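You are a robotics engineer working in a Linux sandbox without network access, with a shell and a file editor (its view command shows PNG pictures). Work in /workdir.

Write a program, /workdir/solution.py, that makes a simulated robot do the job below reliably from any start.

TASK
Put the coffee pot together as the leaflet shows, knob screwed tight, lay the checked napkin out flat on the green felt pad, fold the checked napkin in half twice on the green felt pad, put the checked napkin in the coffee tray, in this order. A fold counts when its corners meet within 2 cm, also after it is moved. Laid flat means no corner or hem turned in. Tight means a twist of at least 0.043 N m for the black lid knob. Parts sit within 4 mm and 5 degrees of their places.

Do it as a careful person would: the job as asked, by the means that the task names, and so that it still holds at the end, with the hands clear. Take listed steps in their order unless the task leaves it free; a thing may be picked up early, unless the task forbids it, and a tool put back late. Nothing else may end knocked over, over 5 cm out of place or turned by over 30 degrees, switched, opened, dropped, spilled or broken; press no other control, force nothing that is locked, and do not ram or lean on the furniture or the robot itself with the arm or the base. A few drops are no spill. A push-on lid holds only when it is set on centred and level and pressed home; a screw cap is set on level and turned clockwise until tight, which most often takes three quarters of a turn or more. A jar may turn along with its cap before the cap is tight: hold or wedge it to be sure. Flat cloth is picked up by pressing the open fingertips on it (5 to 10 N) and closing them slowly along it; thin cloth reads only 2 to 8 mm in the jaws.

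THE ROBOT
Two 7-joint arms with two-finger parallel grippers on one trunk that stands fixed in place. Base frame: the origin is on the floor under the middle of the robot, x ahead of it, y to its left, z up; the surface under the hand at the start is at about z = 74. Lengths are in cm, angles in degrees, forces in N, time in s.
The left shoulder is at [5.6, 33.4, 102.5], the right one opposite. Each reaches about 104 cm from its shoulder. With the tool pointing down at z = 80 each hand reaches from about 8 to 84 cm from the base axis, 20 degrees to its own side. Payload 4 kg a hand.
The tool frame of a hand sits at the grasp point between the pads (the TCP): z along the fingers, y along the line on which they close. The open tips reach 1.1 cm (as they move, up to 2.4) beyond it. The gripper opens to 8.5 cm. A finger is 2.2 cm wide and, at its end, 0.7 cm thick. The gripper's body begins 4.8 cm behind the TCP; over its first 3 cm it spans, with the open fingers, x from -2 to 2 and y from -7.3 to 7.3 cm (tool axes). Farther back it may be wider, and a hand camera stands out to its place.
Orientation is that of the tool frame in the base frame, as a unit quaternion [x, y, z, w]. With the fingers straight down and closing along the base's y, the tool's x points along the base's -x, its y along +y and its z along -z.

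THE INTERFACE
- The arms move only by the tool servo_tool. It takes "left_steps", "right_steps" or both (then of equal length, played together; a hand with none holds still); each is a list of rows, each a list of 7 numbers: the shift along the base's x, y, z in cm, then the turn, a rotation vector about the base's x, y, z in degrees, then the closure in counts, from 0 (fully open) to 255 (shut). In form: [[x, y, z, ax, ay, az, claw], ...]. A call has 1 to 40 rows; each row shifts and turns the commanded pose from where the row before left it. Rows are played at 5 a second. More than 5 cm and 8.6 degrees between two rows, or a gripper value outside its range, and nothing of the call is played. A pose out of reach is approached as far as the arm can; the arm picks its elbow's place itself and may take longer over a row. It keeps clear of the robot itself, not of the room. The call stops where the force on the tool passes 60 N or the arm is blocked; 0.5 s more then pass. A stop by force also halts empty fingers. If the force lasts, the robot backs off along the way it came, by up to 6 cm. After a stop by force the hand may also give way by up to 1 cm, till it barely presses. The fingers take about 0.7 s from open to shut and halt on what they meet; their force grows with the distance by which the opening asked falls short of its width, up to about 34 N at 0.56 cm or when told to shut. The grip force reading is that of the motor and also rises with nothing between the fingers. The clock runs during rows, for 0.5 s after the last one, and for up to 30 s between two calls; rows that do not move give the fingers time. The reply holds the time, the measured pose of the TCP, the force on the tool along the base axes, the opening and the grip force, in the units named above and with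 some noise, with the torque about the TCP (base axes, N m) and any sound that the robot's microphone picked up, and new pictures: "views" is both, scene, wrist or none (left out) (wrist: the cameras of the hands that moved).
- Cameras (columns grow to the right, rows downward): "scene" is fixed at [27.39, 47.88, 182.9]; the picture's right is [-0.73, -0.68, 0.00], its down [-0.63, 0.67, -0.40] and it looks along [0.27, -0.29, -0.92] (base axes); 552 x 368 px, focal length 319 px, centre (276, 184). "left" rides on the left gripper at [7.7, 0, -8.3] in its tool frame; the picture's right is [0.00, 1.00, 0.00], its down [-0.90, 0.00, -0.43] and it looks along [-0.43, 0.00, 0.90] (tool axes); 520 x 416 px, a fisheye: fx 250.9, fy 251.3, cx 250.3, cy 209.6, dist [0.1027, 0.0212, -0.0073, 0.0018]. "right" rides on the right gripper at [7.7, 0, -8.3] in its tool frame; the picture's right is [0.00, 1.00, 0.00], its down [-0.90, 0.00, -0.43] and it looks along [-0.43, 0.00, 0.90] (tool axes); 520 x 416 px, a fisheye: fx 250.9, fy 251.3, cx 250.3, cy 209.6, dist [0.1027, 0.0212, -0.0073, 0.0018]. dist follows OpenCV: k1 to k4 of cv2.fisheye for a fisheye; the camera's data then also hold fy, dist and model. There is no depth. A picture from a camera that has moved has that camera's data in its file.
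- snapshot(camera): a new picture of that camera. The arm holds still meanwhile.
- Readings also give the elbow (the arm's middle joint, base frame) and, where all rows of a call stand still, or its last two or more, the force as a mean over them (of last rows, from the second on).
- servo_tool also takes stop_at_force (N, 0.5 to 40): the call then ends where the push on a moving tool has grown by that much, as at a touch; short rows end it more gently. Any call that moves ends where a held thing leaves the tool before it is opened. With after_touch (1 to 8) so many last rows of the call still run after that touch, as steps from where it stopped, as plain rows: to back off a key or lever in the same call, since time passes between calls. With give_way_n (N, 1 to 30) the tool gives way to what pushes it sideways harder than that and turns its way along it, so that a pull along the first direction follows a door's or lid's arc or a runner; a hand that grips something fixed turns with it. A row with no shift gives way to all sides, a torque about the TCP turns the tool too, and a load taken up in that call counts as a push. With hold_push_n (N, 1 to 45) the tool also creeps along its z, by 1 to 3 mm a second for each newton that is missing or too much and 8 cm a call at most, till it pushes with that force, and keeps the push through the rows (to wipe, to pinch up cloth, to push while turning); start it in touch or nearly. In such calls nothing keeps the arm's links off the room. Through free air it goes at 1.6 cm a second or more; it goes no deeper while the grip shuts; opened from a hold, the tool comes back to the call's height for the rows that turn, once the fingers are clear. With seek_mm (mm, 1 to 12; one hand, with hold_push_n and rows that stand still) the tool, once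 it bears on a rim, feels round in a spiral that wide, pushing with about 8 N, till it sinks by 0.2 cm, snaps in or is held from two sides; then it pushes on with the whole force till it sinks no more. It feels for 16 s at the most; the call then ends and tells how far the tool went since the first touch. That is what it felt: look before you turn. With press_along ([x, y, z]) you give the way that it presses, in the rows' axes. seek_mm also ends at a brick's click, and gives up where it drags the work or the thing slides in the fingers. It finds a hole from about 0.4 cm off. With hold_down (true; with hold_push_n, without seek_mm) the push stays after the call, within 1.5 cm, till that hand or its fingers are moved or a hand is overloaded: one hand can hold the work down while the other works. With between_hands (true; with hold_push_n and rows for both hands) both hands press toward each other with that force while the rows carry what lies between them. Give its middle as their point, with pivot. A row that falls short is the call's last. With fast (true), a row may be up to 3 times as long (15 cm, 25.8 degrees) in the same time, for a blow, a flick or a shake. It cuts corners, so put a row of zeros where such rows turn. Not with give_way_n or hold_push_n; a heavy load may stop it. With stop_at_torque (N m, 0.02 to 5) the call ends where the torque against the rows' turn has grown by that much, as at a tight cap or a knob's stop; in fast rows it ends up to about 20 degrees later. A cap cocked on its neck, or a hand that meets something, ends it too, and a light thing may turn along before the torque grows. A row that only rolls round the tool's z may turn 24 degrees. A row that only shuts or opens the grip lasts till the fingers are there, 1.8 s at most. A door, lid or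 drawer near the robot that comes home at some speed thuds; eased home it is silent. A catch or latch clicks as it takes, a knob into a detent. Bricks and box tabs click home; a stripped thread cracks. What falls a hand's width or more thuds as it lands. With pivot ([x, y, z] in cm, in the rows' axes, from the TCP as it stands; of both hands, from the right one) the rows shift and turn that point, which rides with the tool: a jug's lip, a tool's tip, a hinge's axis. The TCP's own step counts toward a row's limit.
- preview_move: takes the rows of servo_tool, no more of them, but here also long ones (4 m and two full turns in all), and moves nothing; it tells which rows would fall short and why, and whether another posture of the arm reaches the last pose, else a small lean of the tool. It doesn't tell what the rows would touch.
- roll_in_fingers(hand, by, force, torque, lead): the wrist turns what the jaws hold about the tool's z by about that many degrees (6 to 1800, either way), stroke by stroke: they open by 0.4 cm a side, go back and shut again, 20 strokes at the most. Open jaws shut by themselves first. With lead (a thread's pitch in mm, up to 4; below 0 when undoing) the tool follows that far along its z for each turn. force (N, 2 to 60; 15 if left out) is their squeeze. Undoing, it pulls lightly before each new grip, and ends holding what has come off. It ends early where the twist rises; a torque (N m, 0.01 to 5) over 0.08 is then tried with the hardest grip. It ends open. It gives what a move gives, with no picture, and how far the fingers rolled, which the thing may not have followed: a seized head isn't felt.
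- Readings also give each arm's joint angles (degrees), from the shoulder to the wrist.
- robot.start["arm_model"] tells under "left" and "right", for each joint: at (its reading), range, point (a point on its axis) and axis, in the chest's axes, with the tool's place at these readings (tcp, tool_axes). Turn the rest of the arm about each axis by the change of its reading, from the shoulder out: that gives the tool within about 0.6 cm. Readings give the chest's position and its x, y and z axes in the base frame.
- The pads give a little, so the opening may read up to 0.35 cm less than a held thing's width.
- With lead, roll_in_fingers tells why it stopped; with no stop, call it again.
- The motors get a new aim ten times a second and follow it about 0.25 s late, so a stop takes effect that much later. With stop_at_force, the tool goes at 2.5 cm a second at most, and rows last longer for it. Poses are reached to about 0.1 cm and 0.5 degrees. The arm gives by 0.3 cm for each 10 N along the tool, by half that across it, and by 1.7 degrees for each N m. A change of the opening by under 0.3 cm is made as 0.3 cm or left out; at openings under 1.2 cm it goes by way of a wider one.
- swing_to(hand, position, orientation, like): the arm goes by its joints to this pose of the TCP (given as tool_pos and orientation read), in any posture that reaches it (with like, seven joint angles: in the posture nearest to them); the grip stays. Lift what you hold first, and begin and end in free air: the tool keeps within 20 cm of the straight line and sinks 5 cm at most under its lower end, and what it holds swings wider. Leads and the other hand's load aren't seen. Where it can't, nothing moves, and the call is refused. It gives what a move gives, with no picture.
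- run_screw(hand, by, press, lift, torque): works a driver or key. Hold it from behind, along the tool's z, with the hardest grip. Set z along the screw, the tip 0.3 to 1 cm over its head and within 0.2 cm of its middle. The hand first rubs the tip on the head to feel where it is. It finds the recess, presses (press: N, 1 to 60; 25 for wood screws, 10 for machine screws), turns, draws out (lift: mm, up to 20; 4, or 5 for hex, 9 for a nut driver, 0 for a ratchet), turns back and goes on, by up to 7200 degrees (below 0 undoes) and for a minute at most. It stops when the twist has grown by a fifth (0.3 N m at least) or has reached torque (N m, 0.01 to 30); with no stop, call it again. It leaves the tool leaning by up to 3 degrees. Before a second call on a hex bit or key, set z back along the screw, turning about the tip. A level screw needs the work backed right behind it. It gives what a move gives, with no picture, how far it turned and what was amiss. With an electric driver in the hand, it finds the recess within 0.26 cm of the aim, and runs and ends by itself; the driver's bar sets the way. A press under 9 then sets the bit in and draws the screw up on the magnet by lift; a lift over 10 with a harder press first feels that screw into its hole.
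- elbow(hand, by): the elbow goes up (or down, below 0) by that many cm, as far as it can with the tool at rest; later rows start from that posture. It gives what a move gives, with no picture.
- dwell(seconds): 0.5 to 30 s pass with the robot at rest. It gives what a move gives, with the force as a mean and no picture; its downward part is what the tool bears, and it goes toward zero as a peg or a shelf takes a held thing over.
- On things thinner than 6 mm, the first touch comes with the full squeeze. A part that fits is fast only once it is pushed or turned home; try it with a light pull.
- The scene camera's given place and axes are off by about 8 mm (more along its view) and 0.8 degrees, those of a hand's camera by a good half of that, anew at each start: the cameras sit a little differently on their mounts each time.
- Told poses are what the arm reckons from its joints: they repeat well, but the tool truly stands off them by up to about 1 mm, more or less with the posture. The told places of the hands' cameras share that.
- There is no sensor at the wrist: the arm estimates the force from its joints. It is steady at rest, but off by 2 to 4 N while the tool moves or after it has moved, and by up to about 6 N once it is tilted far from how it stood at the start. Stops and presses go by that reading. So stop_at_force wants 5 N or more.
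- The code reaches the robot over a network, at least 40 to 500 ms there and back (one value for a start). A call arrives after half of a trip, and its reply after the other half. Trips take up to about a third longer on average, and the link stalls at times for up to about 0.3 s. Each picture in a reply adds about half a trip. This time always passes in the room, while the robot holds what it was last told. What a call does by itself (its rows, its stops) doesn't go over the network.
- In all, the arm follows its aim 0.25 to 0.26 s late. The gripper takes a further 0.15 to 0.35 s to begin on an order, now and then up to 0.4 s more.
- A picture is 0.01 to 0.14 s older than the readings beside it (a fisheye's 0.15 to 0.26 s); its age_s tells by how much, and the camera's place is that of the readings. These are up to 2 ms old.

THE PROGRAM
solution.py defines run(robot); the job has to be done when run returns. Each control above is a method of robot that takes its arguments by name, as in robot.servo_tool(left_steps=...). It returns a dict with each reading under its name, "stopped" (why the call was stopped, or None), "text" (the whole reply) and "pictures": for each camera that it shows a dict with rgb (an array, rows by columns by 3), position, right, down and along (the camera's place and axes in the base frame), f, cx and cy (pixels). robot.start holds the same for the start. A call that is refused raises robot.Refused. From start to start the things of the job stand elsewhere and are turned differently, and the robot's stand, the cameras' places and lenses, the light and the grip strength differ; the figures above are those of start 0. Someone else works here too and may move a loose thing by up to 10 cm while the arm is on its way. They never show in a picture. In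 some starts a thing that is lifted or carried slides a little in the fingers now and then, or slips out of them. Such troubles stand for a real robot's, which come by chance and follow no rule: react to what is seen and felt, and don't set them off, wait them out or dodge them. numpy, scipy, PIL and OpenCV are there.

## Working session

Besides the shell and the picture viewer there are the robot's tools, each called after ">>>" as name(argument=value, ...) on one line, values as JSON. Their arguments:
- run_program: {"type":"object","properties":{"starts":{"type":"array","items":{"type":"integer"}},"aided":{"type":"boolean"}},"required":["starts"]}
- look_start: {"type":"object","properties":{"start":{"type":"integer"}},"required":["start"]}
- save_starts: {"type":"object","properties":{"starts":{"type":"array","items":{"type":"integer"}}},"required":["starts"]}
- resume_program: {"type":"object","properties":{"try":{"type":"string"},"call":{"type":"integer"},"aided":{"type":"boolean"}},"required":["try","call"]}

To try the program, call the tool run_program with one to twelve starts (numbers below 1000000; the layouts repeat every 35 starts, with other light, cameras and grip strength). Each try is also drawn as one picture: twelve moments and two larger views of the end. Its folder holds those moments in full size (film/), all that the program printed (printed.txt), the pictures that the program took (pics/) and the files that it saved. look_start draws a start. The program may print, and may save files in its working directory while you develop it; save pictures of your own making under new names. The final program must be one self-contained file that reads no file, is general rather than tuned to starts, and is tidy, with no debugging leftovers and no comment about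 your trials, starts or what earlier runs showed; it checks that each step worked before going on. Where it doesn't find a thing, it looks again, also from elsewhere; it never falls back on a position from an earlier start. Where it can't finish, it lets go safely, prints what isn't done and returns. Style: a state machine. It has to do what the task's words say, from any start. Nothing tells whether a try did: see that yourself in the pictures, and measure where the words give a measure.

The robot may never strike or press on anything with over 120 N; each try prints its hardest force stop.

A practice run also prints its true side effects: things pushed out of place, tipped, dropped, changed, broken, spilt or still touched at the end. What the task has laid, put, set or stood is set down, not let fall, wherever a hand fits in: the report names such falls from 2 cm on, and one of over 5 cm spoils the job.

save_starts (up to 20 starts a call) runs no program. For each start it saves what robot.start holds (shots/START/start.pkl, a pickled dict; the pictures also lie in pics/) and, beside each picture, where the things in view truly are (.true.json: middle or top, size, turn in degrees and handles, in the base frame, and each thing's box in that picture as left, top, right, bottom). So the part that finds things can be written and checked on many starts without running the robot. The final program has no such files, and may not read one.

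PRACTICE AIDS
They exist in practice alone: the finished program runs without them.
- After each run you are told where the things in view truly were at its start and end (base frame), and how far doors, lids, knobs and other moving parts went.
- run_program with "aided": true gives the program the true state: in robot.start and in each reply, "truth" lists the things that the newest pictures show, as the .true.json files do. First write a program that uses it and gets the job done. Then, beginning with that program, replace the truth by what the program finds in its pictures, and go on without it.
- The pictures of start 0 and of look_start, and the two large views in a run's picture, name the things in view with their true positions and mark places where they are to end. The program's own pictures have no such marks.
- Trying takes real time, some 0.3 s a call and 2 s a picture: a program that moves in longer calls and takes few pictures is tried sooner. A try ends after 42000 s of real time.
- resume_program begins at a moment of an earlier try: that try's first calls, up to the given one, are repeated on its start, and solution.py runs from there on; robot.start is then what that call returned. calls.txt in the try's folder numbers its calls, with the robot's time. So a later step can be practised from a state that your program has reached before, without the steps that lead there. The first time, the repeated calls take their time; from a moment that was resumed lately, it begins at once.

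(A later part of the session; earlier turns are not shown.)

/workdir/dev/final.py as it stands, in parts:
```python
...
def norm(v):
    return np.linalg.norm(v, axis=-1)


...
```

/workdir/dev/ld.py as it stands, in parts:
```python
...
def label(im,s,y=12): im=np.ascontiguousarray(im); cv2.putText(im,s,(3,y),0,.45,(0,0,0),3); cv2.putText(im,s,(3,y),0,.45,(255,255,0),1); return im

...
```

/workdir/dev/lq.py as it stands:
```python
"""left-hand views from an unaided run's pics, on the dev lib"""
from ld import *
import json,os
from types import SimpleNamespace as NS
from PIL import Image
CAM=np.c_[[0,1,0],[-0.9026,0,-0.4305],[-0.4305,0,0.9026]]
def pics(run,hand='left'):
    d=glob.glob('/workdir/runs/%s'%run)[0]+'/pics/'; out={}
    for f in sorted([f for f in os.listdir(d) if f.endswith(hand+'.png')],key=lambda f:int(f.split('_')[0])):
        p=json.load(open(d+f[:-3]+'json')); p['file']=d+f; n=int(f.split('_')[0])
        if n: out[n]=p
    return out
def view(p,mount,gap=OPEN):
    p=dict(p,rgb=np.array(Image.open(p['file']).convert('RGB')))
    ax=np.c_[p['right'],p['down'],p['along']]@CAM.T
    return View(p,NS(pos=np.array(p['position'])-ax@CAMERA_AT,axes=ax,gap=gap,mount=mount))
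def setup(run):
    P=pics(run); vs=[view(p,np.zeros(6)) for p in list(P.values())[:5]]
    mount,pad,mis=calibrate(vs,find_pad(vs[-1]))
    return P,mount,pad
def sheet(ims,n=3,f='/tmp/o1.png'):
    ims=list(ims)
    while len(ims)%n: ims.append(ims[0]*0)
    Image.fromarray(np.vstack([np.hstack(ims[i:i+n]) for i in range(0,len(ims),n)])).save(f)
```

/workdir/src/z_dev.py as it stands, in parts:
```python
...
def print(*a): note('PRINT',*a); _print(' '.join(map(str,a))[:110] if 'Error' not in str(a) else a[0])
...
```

View /tmp/o1.png

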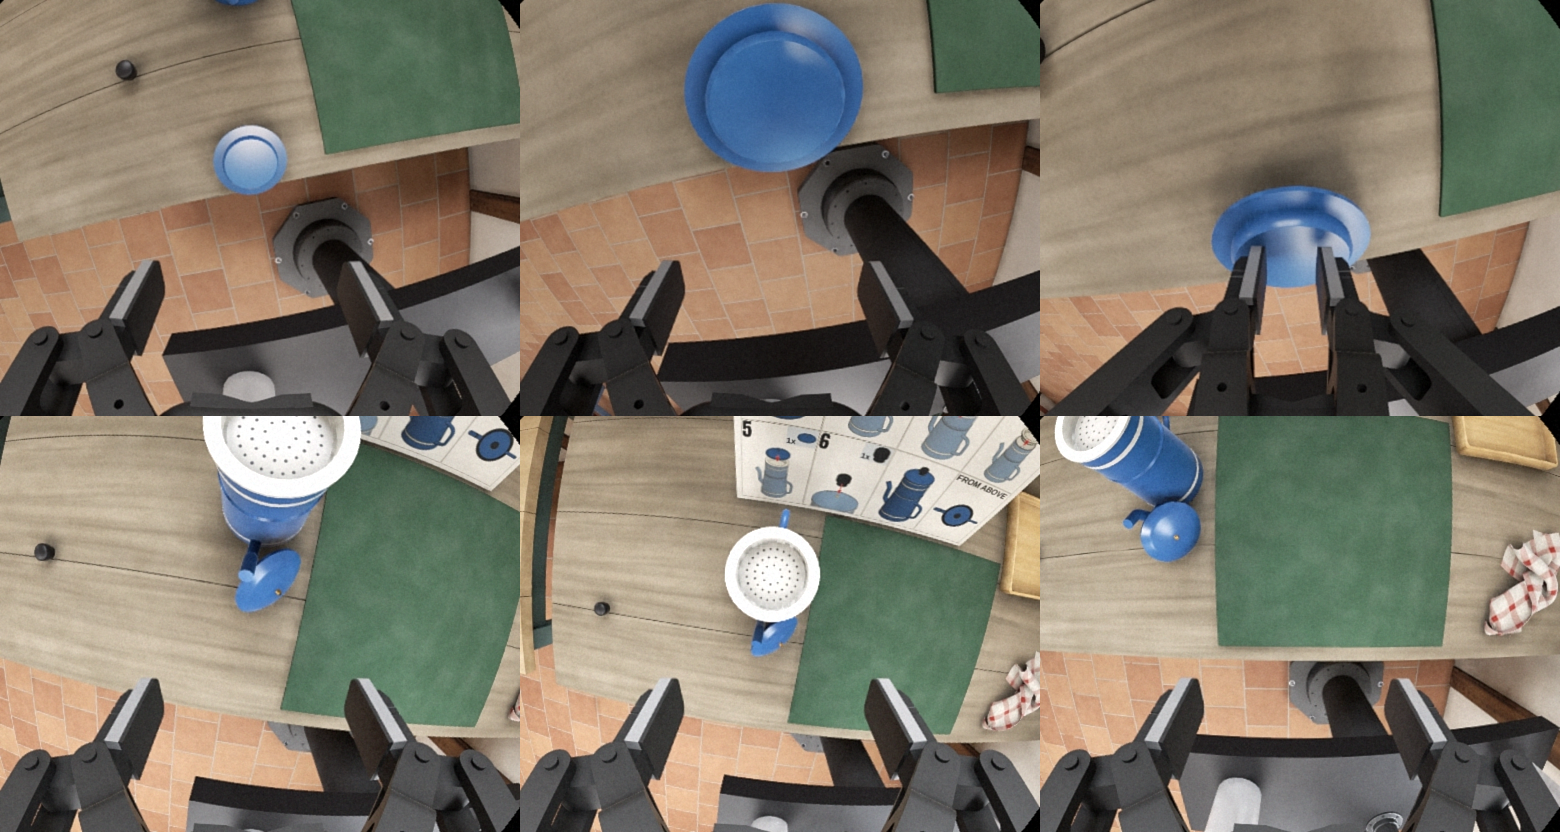

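>>> run_program(starts=[32,33,34,362,363,364,365,366,367,368,369,370])

```text
start 32: the program ran to its end; ended at 850 s after 349 calls; force stops 0; side effects: none; picture: runs/134_start32/film.png
truly, at the start (base frame, cm): blue enamel pot middle [65.8, 25.1, 80.0], turned -15.0 degrees; filter chamber middle [68.5, 41.8, 78.0], turned -21.0 degrees; coffee tamper middle [54.9, 41.6, 76.7], turned -92.0 degrees; water sieve middle [41.9, 40.1, 74.9], turned 76.0 degrees; enamel lid middle [43.0, 26.5, 75.5], turned -1.0 degrees; black lid knob middle [62.7, 55.2, 75.1], turned 48.0 degrees; checked napkin middle [48.6, -37.9, 75.9], its own corners [[43.8, -30.4, 74.1], [38.4, -37.2, 75.0], [55.7, -39.8, 74.1], [52.1, -33.1, 74.1]], 22% lying open; green felt pad top [58.0, 0.3, 74.4], turned -90.0 degrees; coffee tray top [81.7, -33.6, 74.5], turned -75.0 degrees
truly, at the end (base frame, cm): blue enamel pot middle [65.8, 25.1, 80.0], turned -15.0 degrees; filter chamber middle [66.1, 24.8, 88.6], turned -38.0 degrees; water sieve middle [66.2, 24.9, 91.9], turned 21.0 degrees; enamel lid middle [66.2, 24.9, 93.5], turned -168.0 degrees; black lid knob middle [66.2, 24.9, 95.7], turned -60.0 degrees; checked napkin middle [82.1, -33.1, 74.8], its own corners [[88.9, -25.3, 74.8], [88.2, -24.8, 74.7], [88.5, -24.6, 74.6], [89.0, -25.9, 74.9]], 26% lying open; green felt pad top [58.0, 0.3, 74.4], turned -90.0 degrees; coffee tray top [81.7, -33.6, 74.5], turned -75.0 degrees

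start 33: the program ran to its end; ended at 2663 s after 967 calls; force stops 0; side effects: none; picture: runs/134_start33/film.png
truly, at the start (base frame, cm): blue enamel pot middle [63.5, 27.0, 80.0], turned -5.0 degrees; filter chamber middle [66.2, 55.3, 78.0], turned 73.0 degrees; coffee tamper middle [58.8, 41.6, 76.7], turned -36.0 degrees; water sieve middle [45.2, 39.5, 74.9], turned -90.0 degrees; enamel lid middle [43.0, 26.6, 75.5], turned -48.0 degrees; black lid knob middle [42.6, 50.2, 75.1], turned -80.0 degrees; checked napkin middle [49.3, -27.2, 76.1], its own corners [[40.2, -18.8, 76.9], [42.9, -26.3, 74.1], [54.1, -25.7, 76.3], [49.6, -19.7, 74.1]], 18% lying open; green felt pad top [58.0, 0.3, 74.4], turned -90.0 degrees; coffee tray top [78.3, -32.8, 74.5], turned -73.0 degrees; coffee tray middle [78.3, -32.8, 75.5], turned -73.0 degrees
truly, at the end (base frame, cm): blue enamel pot middle [63.7, 27.1, 80.0], turned -1.0 degrees; filter chamber middle [63.9, 26.9, 88.6], turned 42.0 degrees; water sieve middle [64.0, 26.8, 91.9], turned -158.0 degrees; enamel lid middle [63.9, 26.8, 93.5], turned 113.0 degrees; black lid knob middle [63.9, 26.8, 95.7], turned 171.0 degrees; checked napkin middle [77.7, -31.7, 74.8], its own corners [[84.6, -24.1, 75.0], [83.1, -25.4, 75.1], [84.6, -24.1, 74.6], [84.6, -24.8, 75.4]], 26% lying open; green felt pad top [58.0, 0.3, 74.4], turned -90.0 degrees; coffee tray top [78.3, -32.8, 74.5], turned -73.0 degrees
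pick: the lid is not where it was
lay_by_one: the fingers do not hold the cloth
lay_by_two: the fingers do not hold the cloth
lay_by_two: the fingers do not hold the cloth
lay_by_two: the fingers do not hold the cloth
lay_by_two: the fingers do not hold the cloth
the corners of the fold do not meet
lay_by_two: the fingers do not hold the cloth
the corners of the fold do not meet

start 34: the program ran to its end; ended at 981 s after 356 calls; force stops 0; side effects: none; picture: runs/134_start34/film.png
truly, at the start (base frame, cm): blue enamel pot middle [67.2, 25.7, 80.0], turned -7.0 degrees; filter chamber middle [71.4, 40.4, 78.0], turned 82.0 degrees; coffee tamper middle [71.3, 54.3, 76.7], turned -84.0 degrees; water sieve middle [55.7, 42.3, 74.9], turned -14.0 degrees; enamel lid middle [49.1, 27.1, 75.5], turned -80.0 degrees; black lid knob middle [55.0, 51.6, 75.1], turned 157.0 degrees; checked napkin middle [57.2, -30.5, 75.5], its own corners [[51.2, -20.3, 74.3], [47.4, -27.1, 74.9], [67.2, -37.2, 74.1], [60.8, -26.6, 78.5]], 25% lying open; green felt pad top [63.0, 0.3, 74.4], turned -90.0 degrees; coffee tray top [88.1, -31.0, 74.5], turned -71.0 degrees
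truly, at the end (base frame, cm): blue enamel pot middle [67.2, 25.7, 80.0], turned -7.0 degrees; filter chamber middle [67.4, 25.6, 88.6], turned 84.0 degrees; water sieve middle [67.5, 25.6, 91.9], turned 146.0 degrees; enamel lid middle [67.5, 25.7, 93.5], turned 140.0 degrees; black lid knob middle [67.5, 25.7, 95.7], turned 58.0 degrees; checked napkin middle [89.6, -31.3, 74.8], its own corners [[94.0, -22.2, 75.0], [93.6, -22.0, 74.6], [93.9, -22.1, 74.6], [93.8, -22.8, 75.1]], 26% lying open; green felt pad top [63.0, 0.3, 74.4], turned -90.0 degrees; coffee tray top [88.1, -31.0, 74.5], turned -71.0 degrees
pick: the filter chamber is not where it was

start 362: the program ran to its end; ended at 1459 s after 567 calls; force stops 0; side effects: none; picture: runs/134_start362/film.png
truly, at the start (base frame, cm): blue enamel pot middle [67.4, 30.2, 80.0], turned 17.0 degrees; filter chamber middle [75.6, 51.2, 78.0], turned -141.0 degrees; coffee tamper middle [59.3, 46.1, 76.7], turned -99.0 degrees; water sieve middle [44.9, 54.4, 74.9], turned 83.0 degrees; enamel lid middle [42.7, 31.5, 75.5], turned -109.0 degrees; black lid knob middle [63.1, 57.4, 75.1], turned 155.0 degrees; checked napkin middle [49.5, -29.6, 75.7], its own corners [[39.5, -21.4, 74.1], [39.2, -28.6, 74.8], [57.7, -30.1, 74.1], [49.8, -23.4, 74.6]], 23% lying open; green felt pad top [58.0, 5.3, 74.4], turned -90.0 degrees; coffee tray top [85.5, -26.0, 74.5], turned -93.0 degrees
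truly, at the end (base frame, cm): blue enamel pot middle [67.4, 30.2, 80.0], turned 17.0 degrees; filter chamber middle [67.6, 30.2, 88.6], turned 174.0 degrees; water sieve middle [67.8, 30.2, 91.9], turned -97.0 degrees; enamel lid middle [67.8, 30.2, 93.5], turned 61.0 degrees; black lid knob middle [67.8, 30.2, 95.7], turned 54.0 degrees; checked napkin middle [86.7, -26.8, 74.8], its own corners [[93.0, -19.8, 75.8], [93.0, -19.2, 74.6], [93.2, -19.0, 75.0], [93.6, -19.3, 75.7]], 26% lying open; green felt pad top [58.0, 5.3, 74.4], turned -90.0 degrees; coffee tray top [85.5, -26.0, 74.5], turned -93.0 degrees
pick: the water sieve is not where it was
the corners of the fold do not meet
lay_by_one: the fingers do not hold the cloth
lay_by_two: the fingers do not hold the cloth

start 363: the program ran to its end; ended at 1051 s after 380 calls; force stops 0; side effects: none; picture: runs/134_start363/film.png
truly, at the start (base frame, cm): blue enamel pot middle [63.7, 44.4, 80.0], turned -17.0 degrees; filter chamber middle [73.7, 63.9, 78.0], turned 22.0 degrees; coffee tamper middle [54.6, 68.2, 76.7], turned -154.0 degrees; water sieve middle [44.7, 54.9, 74.9], turned -95.0 degrees; enamel lid middle [43.6, 42.0, 75.5], turned 95.0 degrees; black lid knob middle [55.3, 58.0, 75.1], turned 154.0 degrees; checked napkin middle [51.6, -18.9, 75.7], its own corners [[46.5, -10.7, 74.1], [41.6, -17.0, 75.5], [56.3, -21.3, 74.1], [54.8, -14.6, 74.1]], 24% lying open; green felt pad top [58.0, 15.3, 74.4], turned -90.0 degrees; coffee tray top [74.3, -21.2, 74.5], turned -93.0 degrees
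truly, at the end (base frame, cm): blue enamel pot middle [63.7, 44.4, 80.0], turned -17.0 degrees; filter chamber middle [64.1, 44.3, 88.6], turned 65.0 degrees; enamel lid middle [64.0, 44.3, 93.5], turned -41.0 degrees; black lid knob middle [64.0, 44.3, 95.7], turned 54.0 degrees; checked napkin middle [74.1, -20.1, 74.7], its own corners [[81.9, -14.4, 75.3], [82.2, -13.3, 74.6], [81.9, -13.4, 74.8], [81.8, -13.3, 74.9]], 26% lying open; green felt pad top [58.0, 15.3, 74.4], turned -90.0 degrees; coffee tray top [74.3, -21.2, 74.5], turned -93.0 degrees; coffee tray middle [74.3, -21.2, 75.5], turned -93.0 degrees

start 364: the program ran to its end; ended at 1080 s after 435 calls; force stops 0; side effects: none; picture: runs/134_start364/film.png
truly, at the start (base frame, cm): blue enamel pot middle [65.1, 20.4, 80.0], turned 8.0 degrees; filter chamber middle [66.8, 35.6, 78.0], turned -86.0 degrees; coffee tamper middle [63.9, 48.9, 76.7], turned -88.0 degrees; water sieve middle [51.6, 49.4, 74.9], turned 11.0 degrees; enamel lid middle [44.1, 27.0, 75.5], turned 164.0 degrees; black lid knob middle [53.7, 31.8, 75.1], turned -87.0 degrees; checked napkin middle [47.7, -38.5, 76.0], its own corners [[40.4, -29.7, 74.1], [37.3, -39.1, 74.7], [58.4, -42.7, 74.1], [52.2, -31.3, 75.6]], 28% lying open; green felt pad top [58.0, -4.7, 74.4], turned -90.0 degrees; coffee tray top [78.9, -39.7, 74.5], turned -99.0 degrees
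truly, at the end (base frame, cm): blue enamel pot middle [65.1, 20.4, 80.0], turned 8.0 degrees; filter chamber middle [65.4, 20.4, 88.6], turned -92.0 degrees; water sieve middle [65.4, 20.4, 91.9], turned 83.0 degrees; enamel lid middle [65.4, 20.4, 93.5], turned -10.0 degrees; black lid knob middle [65.4, 20.4, 95.7], turned -141.0 degrees; checked napkin middle [78.3, -38.8, 75.0], its own corners [[88.0, -33.9, 74.6], [88.0, -34.4, 74.6], [87.2, -34.2, 74.8], [78.6, -37.6, 74.7]], 27% lying open; green felt pad top [58.0, -4.7, 74.4], turned -90.0 degrees; coffee tray top [78.9, -39.7, 74.5], turned -99.0 degrees
pick: stopped in row 3 (left hand): the held thing left the tool; the commanded pose is now the measured one
lay_by_two: the fingers do not hold the cloth
lay_by_two: the fingers do not hold the cloth

start 365: the program ran to its end; ended at 1064 s after 405 calls; force stops 0; side effects: none; picture: runs/134_start365/film.png
truly, at the start (base frame, cm): blue enamel pot middle [66.5, 32.0, 80.0], turned 174.0 degrees; filter chamber middle [69.5, 45.6, 78.0], turned -89.0 degrees; coffee tamper middle [42.1, 45.3, 76.7], turned -6.0 degrees; water sieve middle [56.1, 52.1, 74.9], turned 142.0 degrees; enamel lid middle [44.5, 28.3, 75.5], turned -124.0 degrees; black lid knob middle [74.5, 57.0, 75.1], turned -22.0 degrees; checked napkin middle [48.4, -28.6, 75.8], its own corners [[40.6, -19.2, 74.1], [37.6, -28.3, 74.1], [56.3, -29.8, 74.1], [48.0, -24.2, 75.7]], 26% lying open; green felt pad top [58.0, 5.3, 74.4], turned -90.0 degrees; coffee tray top [89.0, -19.6, 74.5], turned -99.0 degrees
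truly, at the end (base frame, cm): blue enamel pot middle [66.5, 32.0, 80.0], turned 174.0 degrees; filter chamber middle [66.3, 32.0, 88.6], turned -106.0 degrees; water sieve middle [66.4, 31.9, 91.9], turned 32.0 degrees; enamel lid middle [66.5, 31.9, 93.5], turned 72.0 degrees; black lid knob middle [66.5, 31.9, 95.7], turned -125.0 degrees; checked napkin middle [90.3, -19.9, 74.9], its own corners [[97.4, -14.0, 75.6], [98.3, -13.2, 74.7], [98.4, -13.2, 74.6], [97.9, -13.4, 74.6]], 26% lying open; green felt pad top [58.0, 5.3, 74.4], turned -90.0 degrees; coffee tray top [89.0, -19.6, 74.5], turned -99.0 degrees
lay_by_two: the fingers do not hold the cloth

start 366: the program ran to its end; ended at 961 s after 385 calls; force stops 0; side effects: none; picture: runs/134_start366/film.png
truly, at the start (base frame, cm): blue enamel pot middle [60.8, 32.5, 80.0], turned 100.0 degrees; filter chamber middle [67.7, 55.5, 78.0], turned -172.0 degrees; coffee tamper middle [54.2, 58.2, 76.7], turned 33.0 degrees; water sieve middle [46.1, 42.8, 74.9], turned -103.0 degrees; enamel lid middle [42.9, 29.1, 75.5], turned 75.0 degrees; black lid knob middle [40.4, 58.2, 75.1], turned 112.0 degrees; checked napkin middle [51.0, -24.2, 75.6], its own corners [[43.1, -16.3, 74.1], [40.8, -23.6, 75.4], [60.7, -28.3, 74.1], [53.3, -19.2, 75.9]], 26% lying open; green felt pad top [58.0, 5.3, 74.4], turned -90.0 degrees; coffee tray top [84.9, -28.4, 74.5], turned -95.0 degrees
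truly, at the end (base frame, cm): blue enamel pot middle [60.8, 32.5, 80.0], turned 100.0 degrees; filter chamber middle [60.8, 32.9, 88.6], turned 163.0 degrees; water sieve middle [60.9, 32.9, 91.9], turned 27.0 degrees; enamel lid middle [60.9, 32.9, 93.5], turned -64.0 degrees; black lid knob middle [60.9, 32.9, 95.7], turned 20.0 degrees; checked napkin middle [85.1, -29.2, 74.8], its own corners [[93.1, -22.5, 75.0], [93.4, -22.5, 74.9], [92.7, -22.6, 74.6], [92.7, -22.7, 75.2]], 26% lying open; green felt pad top [58.0, 5.3, 74.4], turned -90.0 degrees; coffee tray top [84.9, -28.4, 74.5], turned -95.0 degrees
lay_by_two: no clear way for the left hand

start 367: the program ran to its end; ended at 780 s after 329 calls; force stops 0; side effects: none; picture: runs/134_start367/film.png
truly, at the start (base frame, cm): blue enamel pot middle [65.5, 29.9, 80.1], turned -178.0 degrees; filter chamber middle [50.5, 47.7, 78.0], turned 176.0 degrees; coffee tamper middle [72.4, 46.0, 76.7], turned -47.0 degrees; water sieve middle [70.3, 60.0, 74.9], turned 90.0 degrees; enamel lid middle [44.5, 30.9, 75.5], turned 14.0 degrees; black lid knob middle [61.5, 39.9, 75.1], turned -170.0 degrees; checked napkin middle [50.1, -22.1, 75.9], its own corners [[45.6, -11.6, 74.5], [42.9, -19.5, 75.1], [47.4, -23.9, 78.1], [55.0, -15.7, 74.1]], 21% lying open; green felt pad top [58.0, 5.3, 74.4], turned -90.0 degrees; coffee tray top [74.8, -31.8, 74.5], turned -84.0 degrees
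truly, at the end (base frame, cm): blue enamel pot middle [65.5, 30.0, 80.0], turned -178.0 degrees; filter chamber middle [65.2, 30.0, 88.6], turned 152.0 degrees; enamel lid middle [65.1, 30.0, 93.5], turned 170.0 degrees; black lid knob middle [65.1, 30.0, 95.7], turned 6.0 degrees; checked napkin middle [73.8, -30.4, 74.8], its own corners [[81.4, -23.4, 74.7], [81.8, -23.9, 74.9], [81.7, -24.2, 75.3], [81.5, -23.5, 74.6]], 26% lying open; green felt pad top [58.0, 5.3, 74.4], turned -90.0 degrees; coffee tray top [74.8, -31.8, 74.5], turned -84.0 degrees; coffee tray middle [74.8, -31.8, 75.5], turned -84.0 degrees

start 368: the program ran to its end; ended at 1848 s after 614 calls; force stops 0; side effects: none; picture: runs/134_start368/film.png
truly, at the start (base frame, cm): blue enamel pot middle [71.5, 40.7, 80.0], turned 17.0 degrees; filter chamber middle [75.7, 61.2, 78.0], turned -126.0 degrees; coffee tamper middle [38.7, 58.3, 76.7], turned 105.0 degrees; water sieve middle [52.5, 56.2, 74.9], turned -135.0 degrees; enamel lid middle [45.9, 38.2, 75.5], turned -34.0 degrees; black lid knob middle [62.3, 62.1, 75.1], turned -148.0 degrees; checked napkin middle [51.1, -16.0, 75.8], its own corners [[46.0, -4.3, 74.4], [42.3, -10.6, 74.5], [58.5, -19.0, 74.1], [57.2, -12.3, 74.1]], 25% lying open; green felt pad top [58.0, 15.3, 74.4], turned -90.0 degrees; coffee tray top [83.0, -19.7, 74.5], turned -115.0 degrees
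truly, at the end (base frame, cm): blue enamel pot middle [71.6, 40.7, 80.0], turned 16.0 degrees; filter chamber middle [71.9, 40.7, 88.6], turned -65.0 degrees; water sieve middle [72.0, 40.7, 91.9], turned 95.0 degrees; enamel lid middle [72.1, 40.7, 93.5], turned 136.0 degrees; black lid knob middle [72.1, 40.7, 95.7], turned 113.0 degrees; checked napkin middle [83.9, -20.0, 74.8], its own corners [[92.4, -16.2, 75.7], [93.0, -15.8, 74.6], [93.2, -15.6, 75.3], [92.7, -15.5, 75.3]], 26% lying open; green felt pad top [58.0, 15.3, 74.4], turned -90.0 degrees; coffee tray top [83.0, -19.7, 74.5], turned -115.0 degrees
lay_by_one: the fingers do not hold the cloth
lay_by_two: the fingers do not hold the cloth
the napkin does not lie folded in the tray
lay_by_two: the fingers do not hold the cloth

start 369: the program ran to its end; ended at 1210 s after 463 calls; force stops 0; side effects: none; picture: runs/134_start369/film.png
truly, at the start (base frame, cm): blue enamel pot middle [71.3, 37.1, 80.0], turned 5.0 degrees; filter chamber middle [74.3, 50.6, 78.0], turned -101.0 degrees; coffee tamper middle [41.0, 57.2, 76.7], turned 55.0 degrees; water sieve middle [48.2, 42.4, 74.9], turned 158.0 degrees; enamel lid middle [68.7, 66.0, 75.5], turned -87.0 degrees; black lid knob middle [58.2, 49.2, 75.1], turned 119.0 degrees; checked napkin middle [48.9, -19.9, 75.5], its own corners [[40.8, -10.1, 74.1], [38.7, -20.4, 74.3], [56.4, -21.4, 74.1], [49.0, -15.1, 74.4]], 23% lying open; green felt pad top [58.0, 10.3, 74.4], turned -90.0 degrees; coffee tray top [83.3, -21.7, 74.5], turned -62.0 degrees
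truly, at the end (base frame, cm): blue enamel pot middle [71.3, 37.1, 80.0], turned 5.0 degrees; filter chamber middle [71.6, 37.2, 88.6], turned -118.0 degrees; water sieve middle [71.6, 37.2, 91.9], turned 140.0 degrees; enamel lid middle [71.6, 37.1, 93.5], turned 61.0 degrees; black lid knob middle [71.6, 37.1, 95.7], turned 28.0 degrees; checked napkin middle [83.1, -21.5, 74.7], its own corners [[87.3, -12.4, 74.6], [88.2, -12.5, 74.8], [87.7, -12.1, 74.9], [88.1, -12.7, 74.9]], 26% lying open; green felt pad top [58.0, 10.3, 74.4], turned -90.0 degrees; coffee tray top [83.3, -21.7, 74.5], turned -62.0 degrees
pick: the tamper is not where it was
lay_by_two: the fingers do not hold the cloth
lay_by_two: the fingers do not hold the cloth
lay_by_two: the fingers do not hold the cloth
lay_by_two: the fingers do not hold the cloth

start 370: the program ran to its end; ended at 2148 s after 799 calls; force stops 0; side effects: none; picture: runs/134_start370/film.png
truly, at the start (base frame, cm): blue enamel pot middle [63.5, 30.4, 80.0], turned 3.0 degrees; filter chamber middle [57.9, 43.6, 78.0], turned -90.0 degrees; coffee tamper middle [59.8, 60.3, 76.7], turned -141.0 degrees; water sieve middle [45.0, 54.4, 74.9], turned 87.0 degrees; enamel lid middle [44.7, 37.3, 75.5], turned -110.0 degrees; black lid knob middle [74.1, 46.8, 75.1], turned -126.0 degrees; checked napkin middle [46.4, -27.7, 75.9], its own corners [[38.3, -18.0, 74.1], [36.8, -27.0, 74.9], [46.1, -29.3, 78.3], [48.5, -21.7, 74.1]], 21% lying open; green felt pad top [58.0, 5.3, 74.4], turned -90.0 degrees; coffee tray top [77.4, -32.1, 74.5], turned -113.0 degrees
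truly, at the end (base frame, cm): blue enamel pot middle [63.5, 30.4, 80.0], turned 3.0 degrees; filter chamber middle [63.7, 30.3, 88.6], turned -109.0 degrees; enamel lid middle [63.8, 30.3, 93.5], turned 50.0 degrees; black lid knob middle [63.8, 30.3, 95.7], turned 100.0 degrees; checked napkin middle [77.7, -31.8, 74.8], its own corners [[86.8, -27.6, 74.6], [86.2, -27.5, 76.3], [87.0, -27.5, 74.9], [86.9, -27.7, 74.6]], 26% lying open; green felt pad top [58.0, 5.3, 74.4], turned -90.0 degrees; coffee tray top [77.4, -32.1, 74.5], turned -113.0 degrees; coffee tray middle [77.4, -32.1, 75.5], turned -113.0 degrees
lay_by_two: the fingers do not hold the cloth
grip_end: the fingers do not hold the cloth
grip_end: the fingers do not hold the cloth
the corners of the fold do not meet
lay_by_two: stopped in row 4 (left hand): the arm was blocked (hand on the other arm); the commanded pose is now the measured one
the corners of the fold do not meet
```

```bash
cd /workdir && cat dev/ev.py | head -30; python3 - <<'E'
import numpy as np
C={32:[[88.9,-25.3,74.8],[88.2,-24.8,74.7],[88.5,-24.6,74.6],[89.0,-25.9,74.9]],
33:[[84.6,-24.1,75.0],[83.1,-25.4,75.1],[84.6,-24.1,74.6],[84.6,-24.8,75.4]],
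362:[[93.0,-19.8,75.8],[93.0,-19.2,74.6],[93.2,-19.0,75.0],[93.6,-19.3,75.7]],
363:[[81.9,-14.4,75.3],[82.2,-13.3,74.6],[81.9,-13.4,74.8],[81.8,-13.3,74.9]],
364:[[88.0,-33.9,74.6],[88.0,-34.4,74.6],[87.2,-34.2,74.8],[78.6,-37.6,74.7]],
365:[[97.4,-14.0,75.6],[98.3,-13.2,74.7],[98.4,-13.2,74.6],[97.9,-13.4,74.6]],
366:[[93.1,-22.5,75.0],[93.4,-22.5,74.9],[92.7,-22.6,74.6],[92.7,-22.7,75.2]],
367:[[81.4,-23.4,74.7],[81.8,-23.9,74.9],[81.7,-24.2,75.3],[81.5,-23.5,74.6]],
368:[[92.4,-16.2,75.7],[93.0,-15.8,74.6],[93.2,-15.6,75.3],[92.7,-15.5,75.3]],
369:[[87.3,-12.4,74.6],[88.2,-12.5,74.8],[87.7,-12.1,74.9],[88.1,-12.7,74.9]],
370:[[86.8,-27.6,74.6],[86.2,-27.5,76.3],[87.0,-27.5,74.9],[86.9,-27.7,74.6]]}
for k,c in C.items():
    c=np.array(c); d=np.linalg.norm(c[:,None]-c,axis=-1); print(k,round(d.max(),2), round(np.linalg.norm((c[:,None]-c)[...,:2],axis=-1).max(),2), 'adj',np.round([d[i,(i+1)%4] for i in range(4)],2))
E
ls runs/134_start364/pics | sort -n | tail -30; tail -50 runs/134_start364/calls.txt | cut -c1-200
```

```text
import numpy as np, itertools
D={280:([[94.7, -11.2, 74.8], [94.4, -10.8, 74.8], [94.8, -11.3, 74.9], [94.6, -11.8, 75.7]],(68.5,41.1,4),[(68.8,41.0)]),
281:([[90.6, -8.7, 75.2], [90.6, -8.2, 75.4], [90.5, -8.2, 74.7], [90.5, -8.3, 74.6]],(65.6,42.0,-3),[(65.9,41.9),(66.1,41.9),(66,41.9)]),
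282:([[93.7, -27.1, 74.9], [93.4, -27.3, 75.4], [93.6, -26.8, 75.2], [92.5, -26.6, 75.7]],(71.8,35.4,3),[(72,35.4),(72.1,35.4),(72.1,35.3)]),
283:([[87.2, -32.1, 75.3], [86.9, -31.6, 74.6], [86.5, -31.7, 74.6], [86.7, -32.5, 75.7]],(65.5,25.6,5),[(65.9,25.5),(66,25.4),(66,25.5)]),
284:([[90.6, -30.2, 74.6], [90.7, -30.7, 75.4], [91.4, -31.3, 75.3], [89.9, -32.1, 75.5]],(62.9,25.7,3),[(63.4,25.8),(63.3,25.6)]),
285:([[94.8, -18.7, 74.6], [94.9, -19.8, 75.2], [95.3, -18.6, 74.8], [95.4, -18.7, 74.6]],(67.5,29.9,24),[(67.9,29.9)]),
286:([[92.5, -30.3, 75.3], [93.1, -30.5, 75.1], [93.1, -30.1, 74.9], [92.9, -30.1, 74.8]],(65.7,30.9,-23),[(65.9,30.7),(66,30.7),(66.1,30.6)]),
287:([[82.0, -9.8, 74.8], [82.4, -10.3, 74.8], [82.6, -10.7, 75.1], [82.4, -10.1, 75.3]],(68.4,40,-3),[(68.6,40),(68.8,40),(68.8,39.9)]),
288:([[98.5, -25.6, 75.0], [98.0, -24.6, 74.6], [98.3, -24.9, 74.6], [98.6, -26.1, 74.9]],(70.8,23.2,0),[(71.2,23.1),(71.1,23.2)]),
289:([[84.1, -19.4, 74.8], [84.7, -19.1, 74.6], [84.5, -19.8, 74.6], [84.7, -19.9, 74.7]],(65.2,29.9,15),[(65.5,30),(65.6,29.9)]),
290:([[87.4, -16.2, 75.4], [88.1, -15.4, 74.8], [88.6, -15.6, 74.7], [88.5, -15.4, 74.7]],(69.6,39,-17),[(69.8,38.8),(69.9,38.8)]),
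291:([[100.9, -35.3, 74.6], [99.7, -36.4, 74.9], [100.5, -35.6, 74.8], [100.7, -36.0, 74.6]],(71.1,21.6,2),[(71.5,21.6),(71.5,21.5),(71.4,21.5)])}
for s,(c,p,parts) in D.items():
    c=np.array(c); ax=np.array(p[:2])+0.3*np.array([np.cos(np.radians(p[2])),np.sin(np.radians(p[2]))])
    print(s, 'spread %.2f'%max(np.linalg.norm(a-b) for a,b in itertools.combinations(c,2)), [round(float(np.linalg.norm(a-b)),1) for a,b in itertools.combinations(c,2)], [round(float(np.linalg.norm(np.array(q)-ax)),2) for q in parts])
32 1.42 1.39 adj [0.87 0.37 1.42 0.62]
33 2.05 1.98 adj [1.99 2.05 1.06 0.81]
362 1.34 0.82 adj [1.34 0.49 0.86 0.79]
363 1.34 1.14 adj [1.34 0.37 0.17 1.17]
364 10.1 10.1 adj [ 0.5   0.85  9.25 10.1 ]
365 1.62 1.28 adj [1.5  0.14 0.54 1.27]
366 0.79 0.73 adj [0.32 0.77 0.61 0.49]
367 1.04 0.85 adj [0.67 0.51 1.01 0.17]
368 1.32 1.0 adj [1.32 0.75 0.51 0.86]
369 0.93 0.91 adj [0.93 0.65 0.72 0.91]
370 1.85 0.8 adj [1.81 1.61 0.37 0.14]
411_right.json
411_right.png
419_right.json
419_right.png
421_right.json
421_right.png
428_right.json
428_right.png
434_right.json
434_right.png
444_left.json
444_left.png
445_right.json
445_right.png
453_right.json
453_right.png
455_right.json
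455_right.png
457_right.json
457_right.png
464_right.json
464_right.png
470_right.json
470_right.png
480_left.json
480_left.png
482_left.json
482_left.png
487_right.json
487_right.png
386 943.3 s servo_tool
387 945.0 s servo_tool
388 946.8 s servo_tool
389 954.8 s servo_tool
390 954.9 s snapshot
391 954.9 s snapshot
392 961.6 s servo_tool
393 965.0 s servo_tool
394 967.5 s servo_tool
395 971.8 s swing_to
396 975.9 s swing_to
397 978.7 s servo_tool
398 978.8 s snapshot
399 982.3 s servo_tool
400 982.3 s snapshot
401 986.8 s servo_tool
402 986.8 s snapshot
403 990.9 s servo_tool
404 992.2 s servo_tool
405 1000.8 s servo_tool
406 1002.6 s servo_tool
407 1003.5 s servo_tool
408 1006.3 s servo_tool
409 1006.4 s snapshot
410 1009.2 s servo_tool
411 1010.4 s servo_tool
412 1015.2 s servo_tool
413 1016.2 s servo_tool
414 1019.0 s servo_tool
415 1019.1 s snapshot
416 1024.9 s swing_to
417 1026.6 s servo_tool
418 1029.8 s servo_tool
419 1034.6 s servo_tool
420 1036.3 s servo_tool
421 1039.1 s servo_tool
422 1047.7 s servo_tool
423 1049.1 s servo_tool
424 1049.1 s snapshot
425 1053.5 s servo_tool
426 1053.6 s snapshot
427 1058.8 s servo_tool
428 1060.6 s servo_tool
429 1064.8 s servo_tool
430 1070.4 s servo_tool
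431 1070.5 s snapshot
432 1075.0 s servo_tool
433 1077.4 s servo_tool
434 1078.1 s servo_tool
435 1080.1 s swing_to
```

```bash
cd /workdir/dev && cat > t_364.py <<'E'
from lq import *
import sys
run=sys.argv[1]
R=pics(run,'right'); L=pics(run,'left')
al=sorted(list(R.items())+list(L.items()),key=lambda a:a[0])
print([(n,p['file'].split('_')[-1][0]) for n,p in al][-30:])
sel=al[-int(sys.argv[2]):][:12]
sheet([label(np.array(Image.open(p['file']).convert('RGB')),p['file'].split('/')[-1]) for n,p in sel],4)
E
python3 t_364.py 134_start364 12
```

```text
[(241, 'r'), (252, 'r'), (269, 'r'), (287, 'r'), (304, 'r'), (325, 'r'), (327, 'r'), (338, 'r'), (355, 'r'), (371, 'r'), (384, 'r'), (390, 'r'), (392, 'r'), (401, 'r'), (410, 'l'), (411, 'r'), (419, 'r'), (421, 'r'), (428, 'r'), (434, 'r'), (444, 'l'), (445, 'r'), (453, 'r'), (455, 'r'), (457, 'r'), (464, 'r'), (470, 'r'), (480, 'l'), (482, 'l'), (487, 'r')]
```

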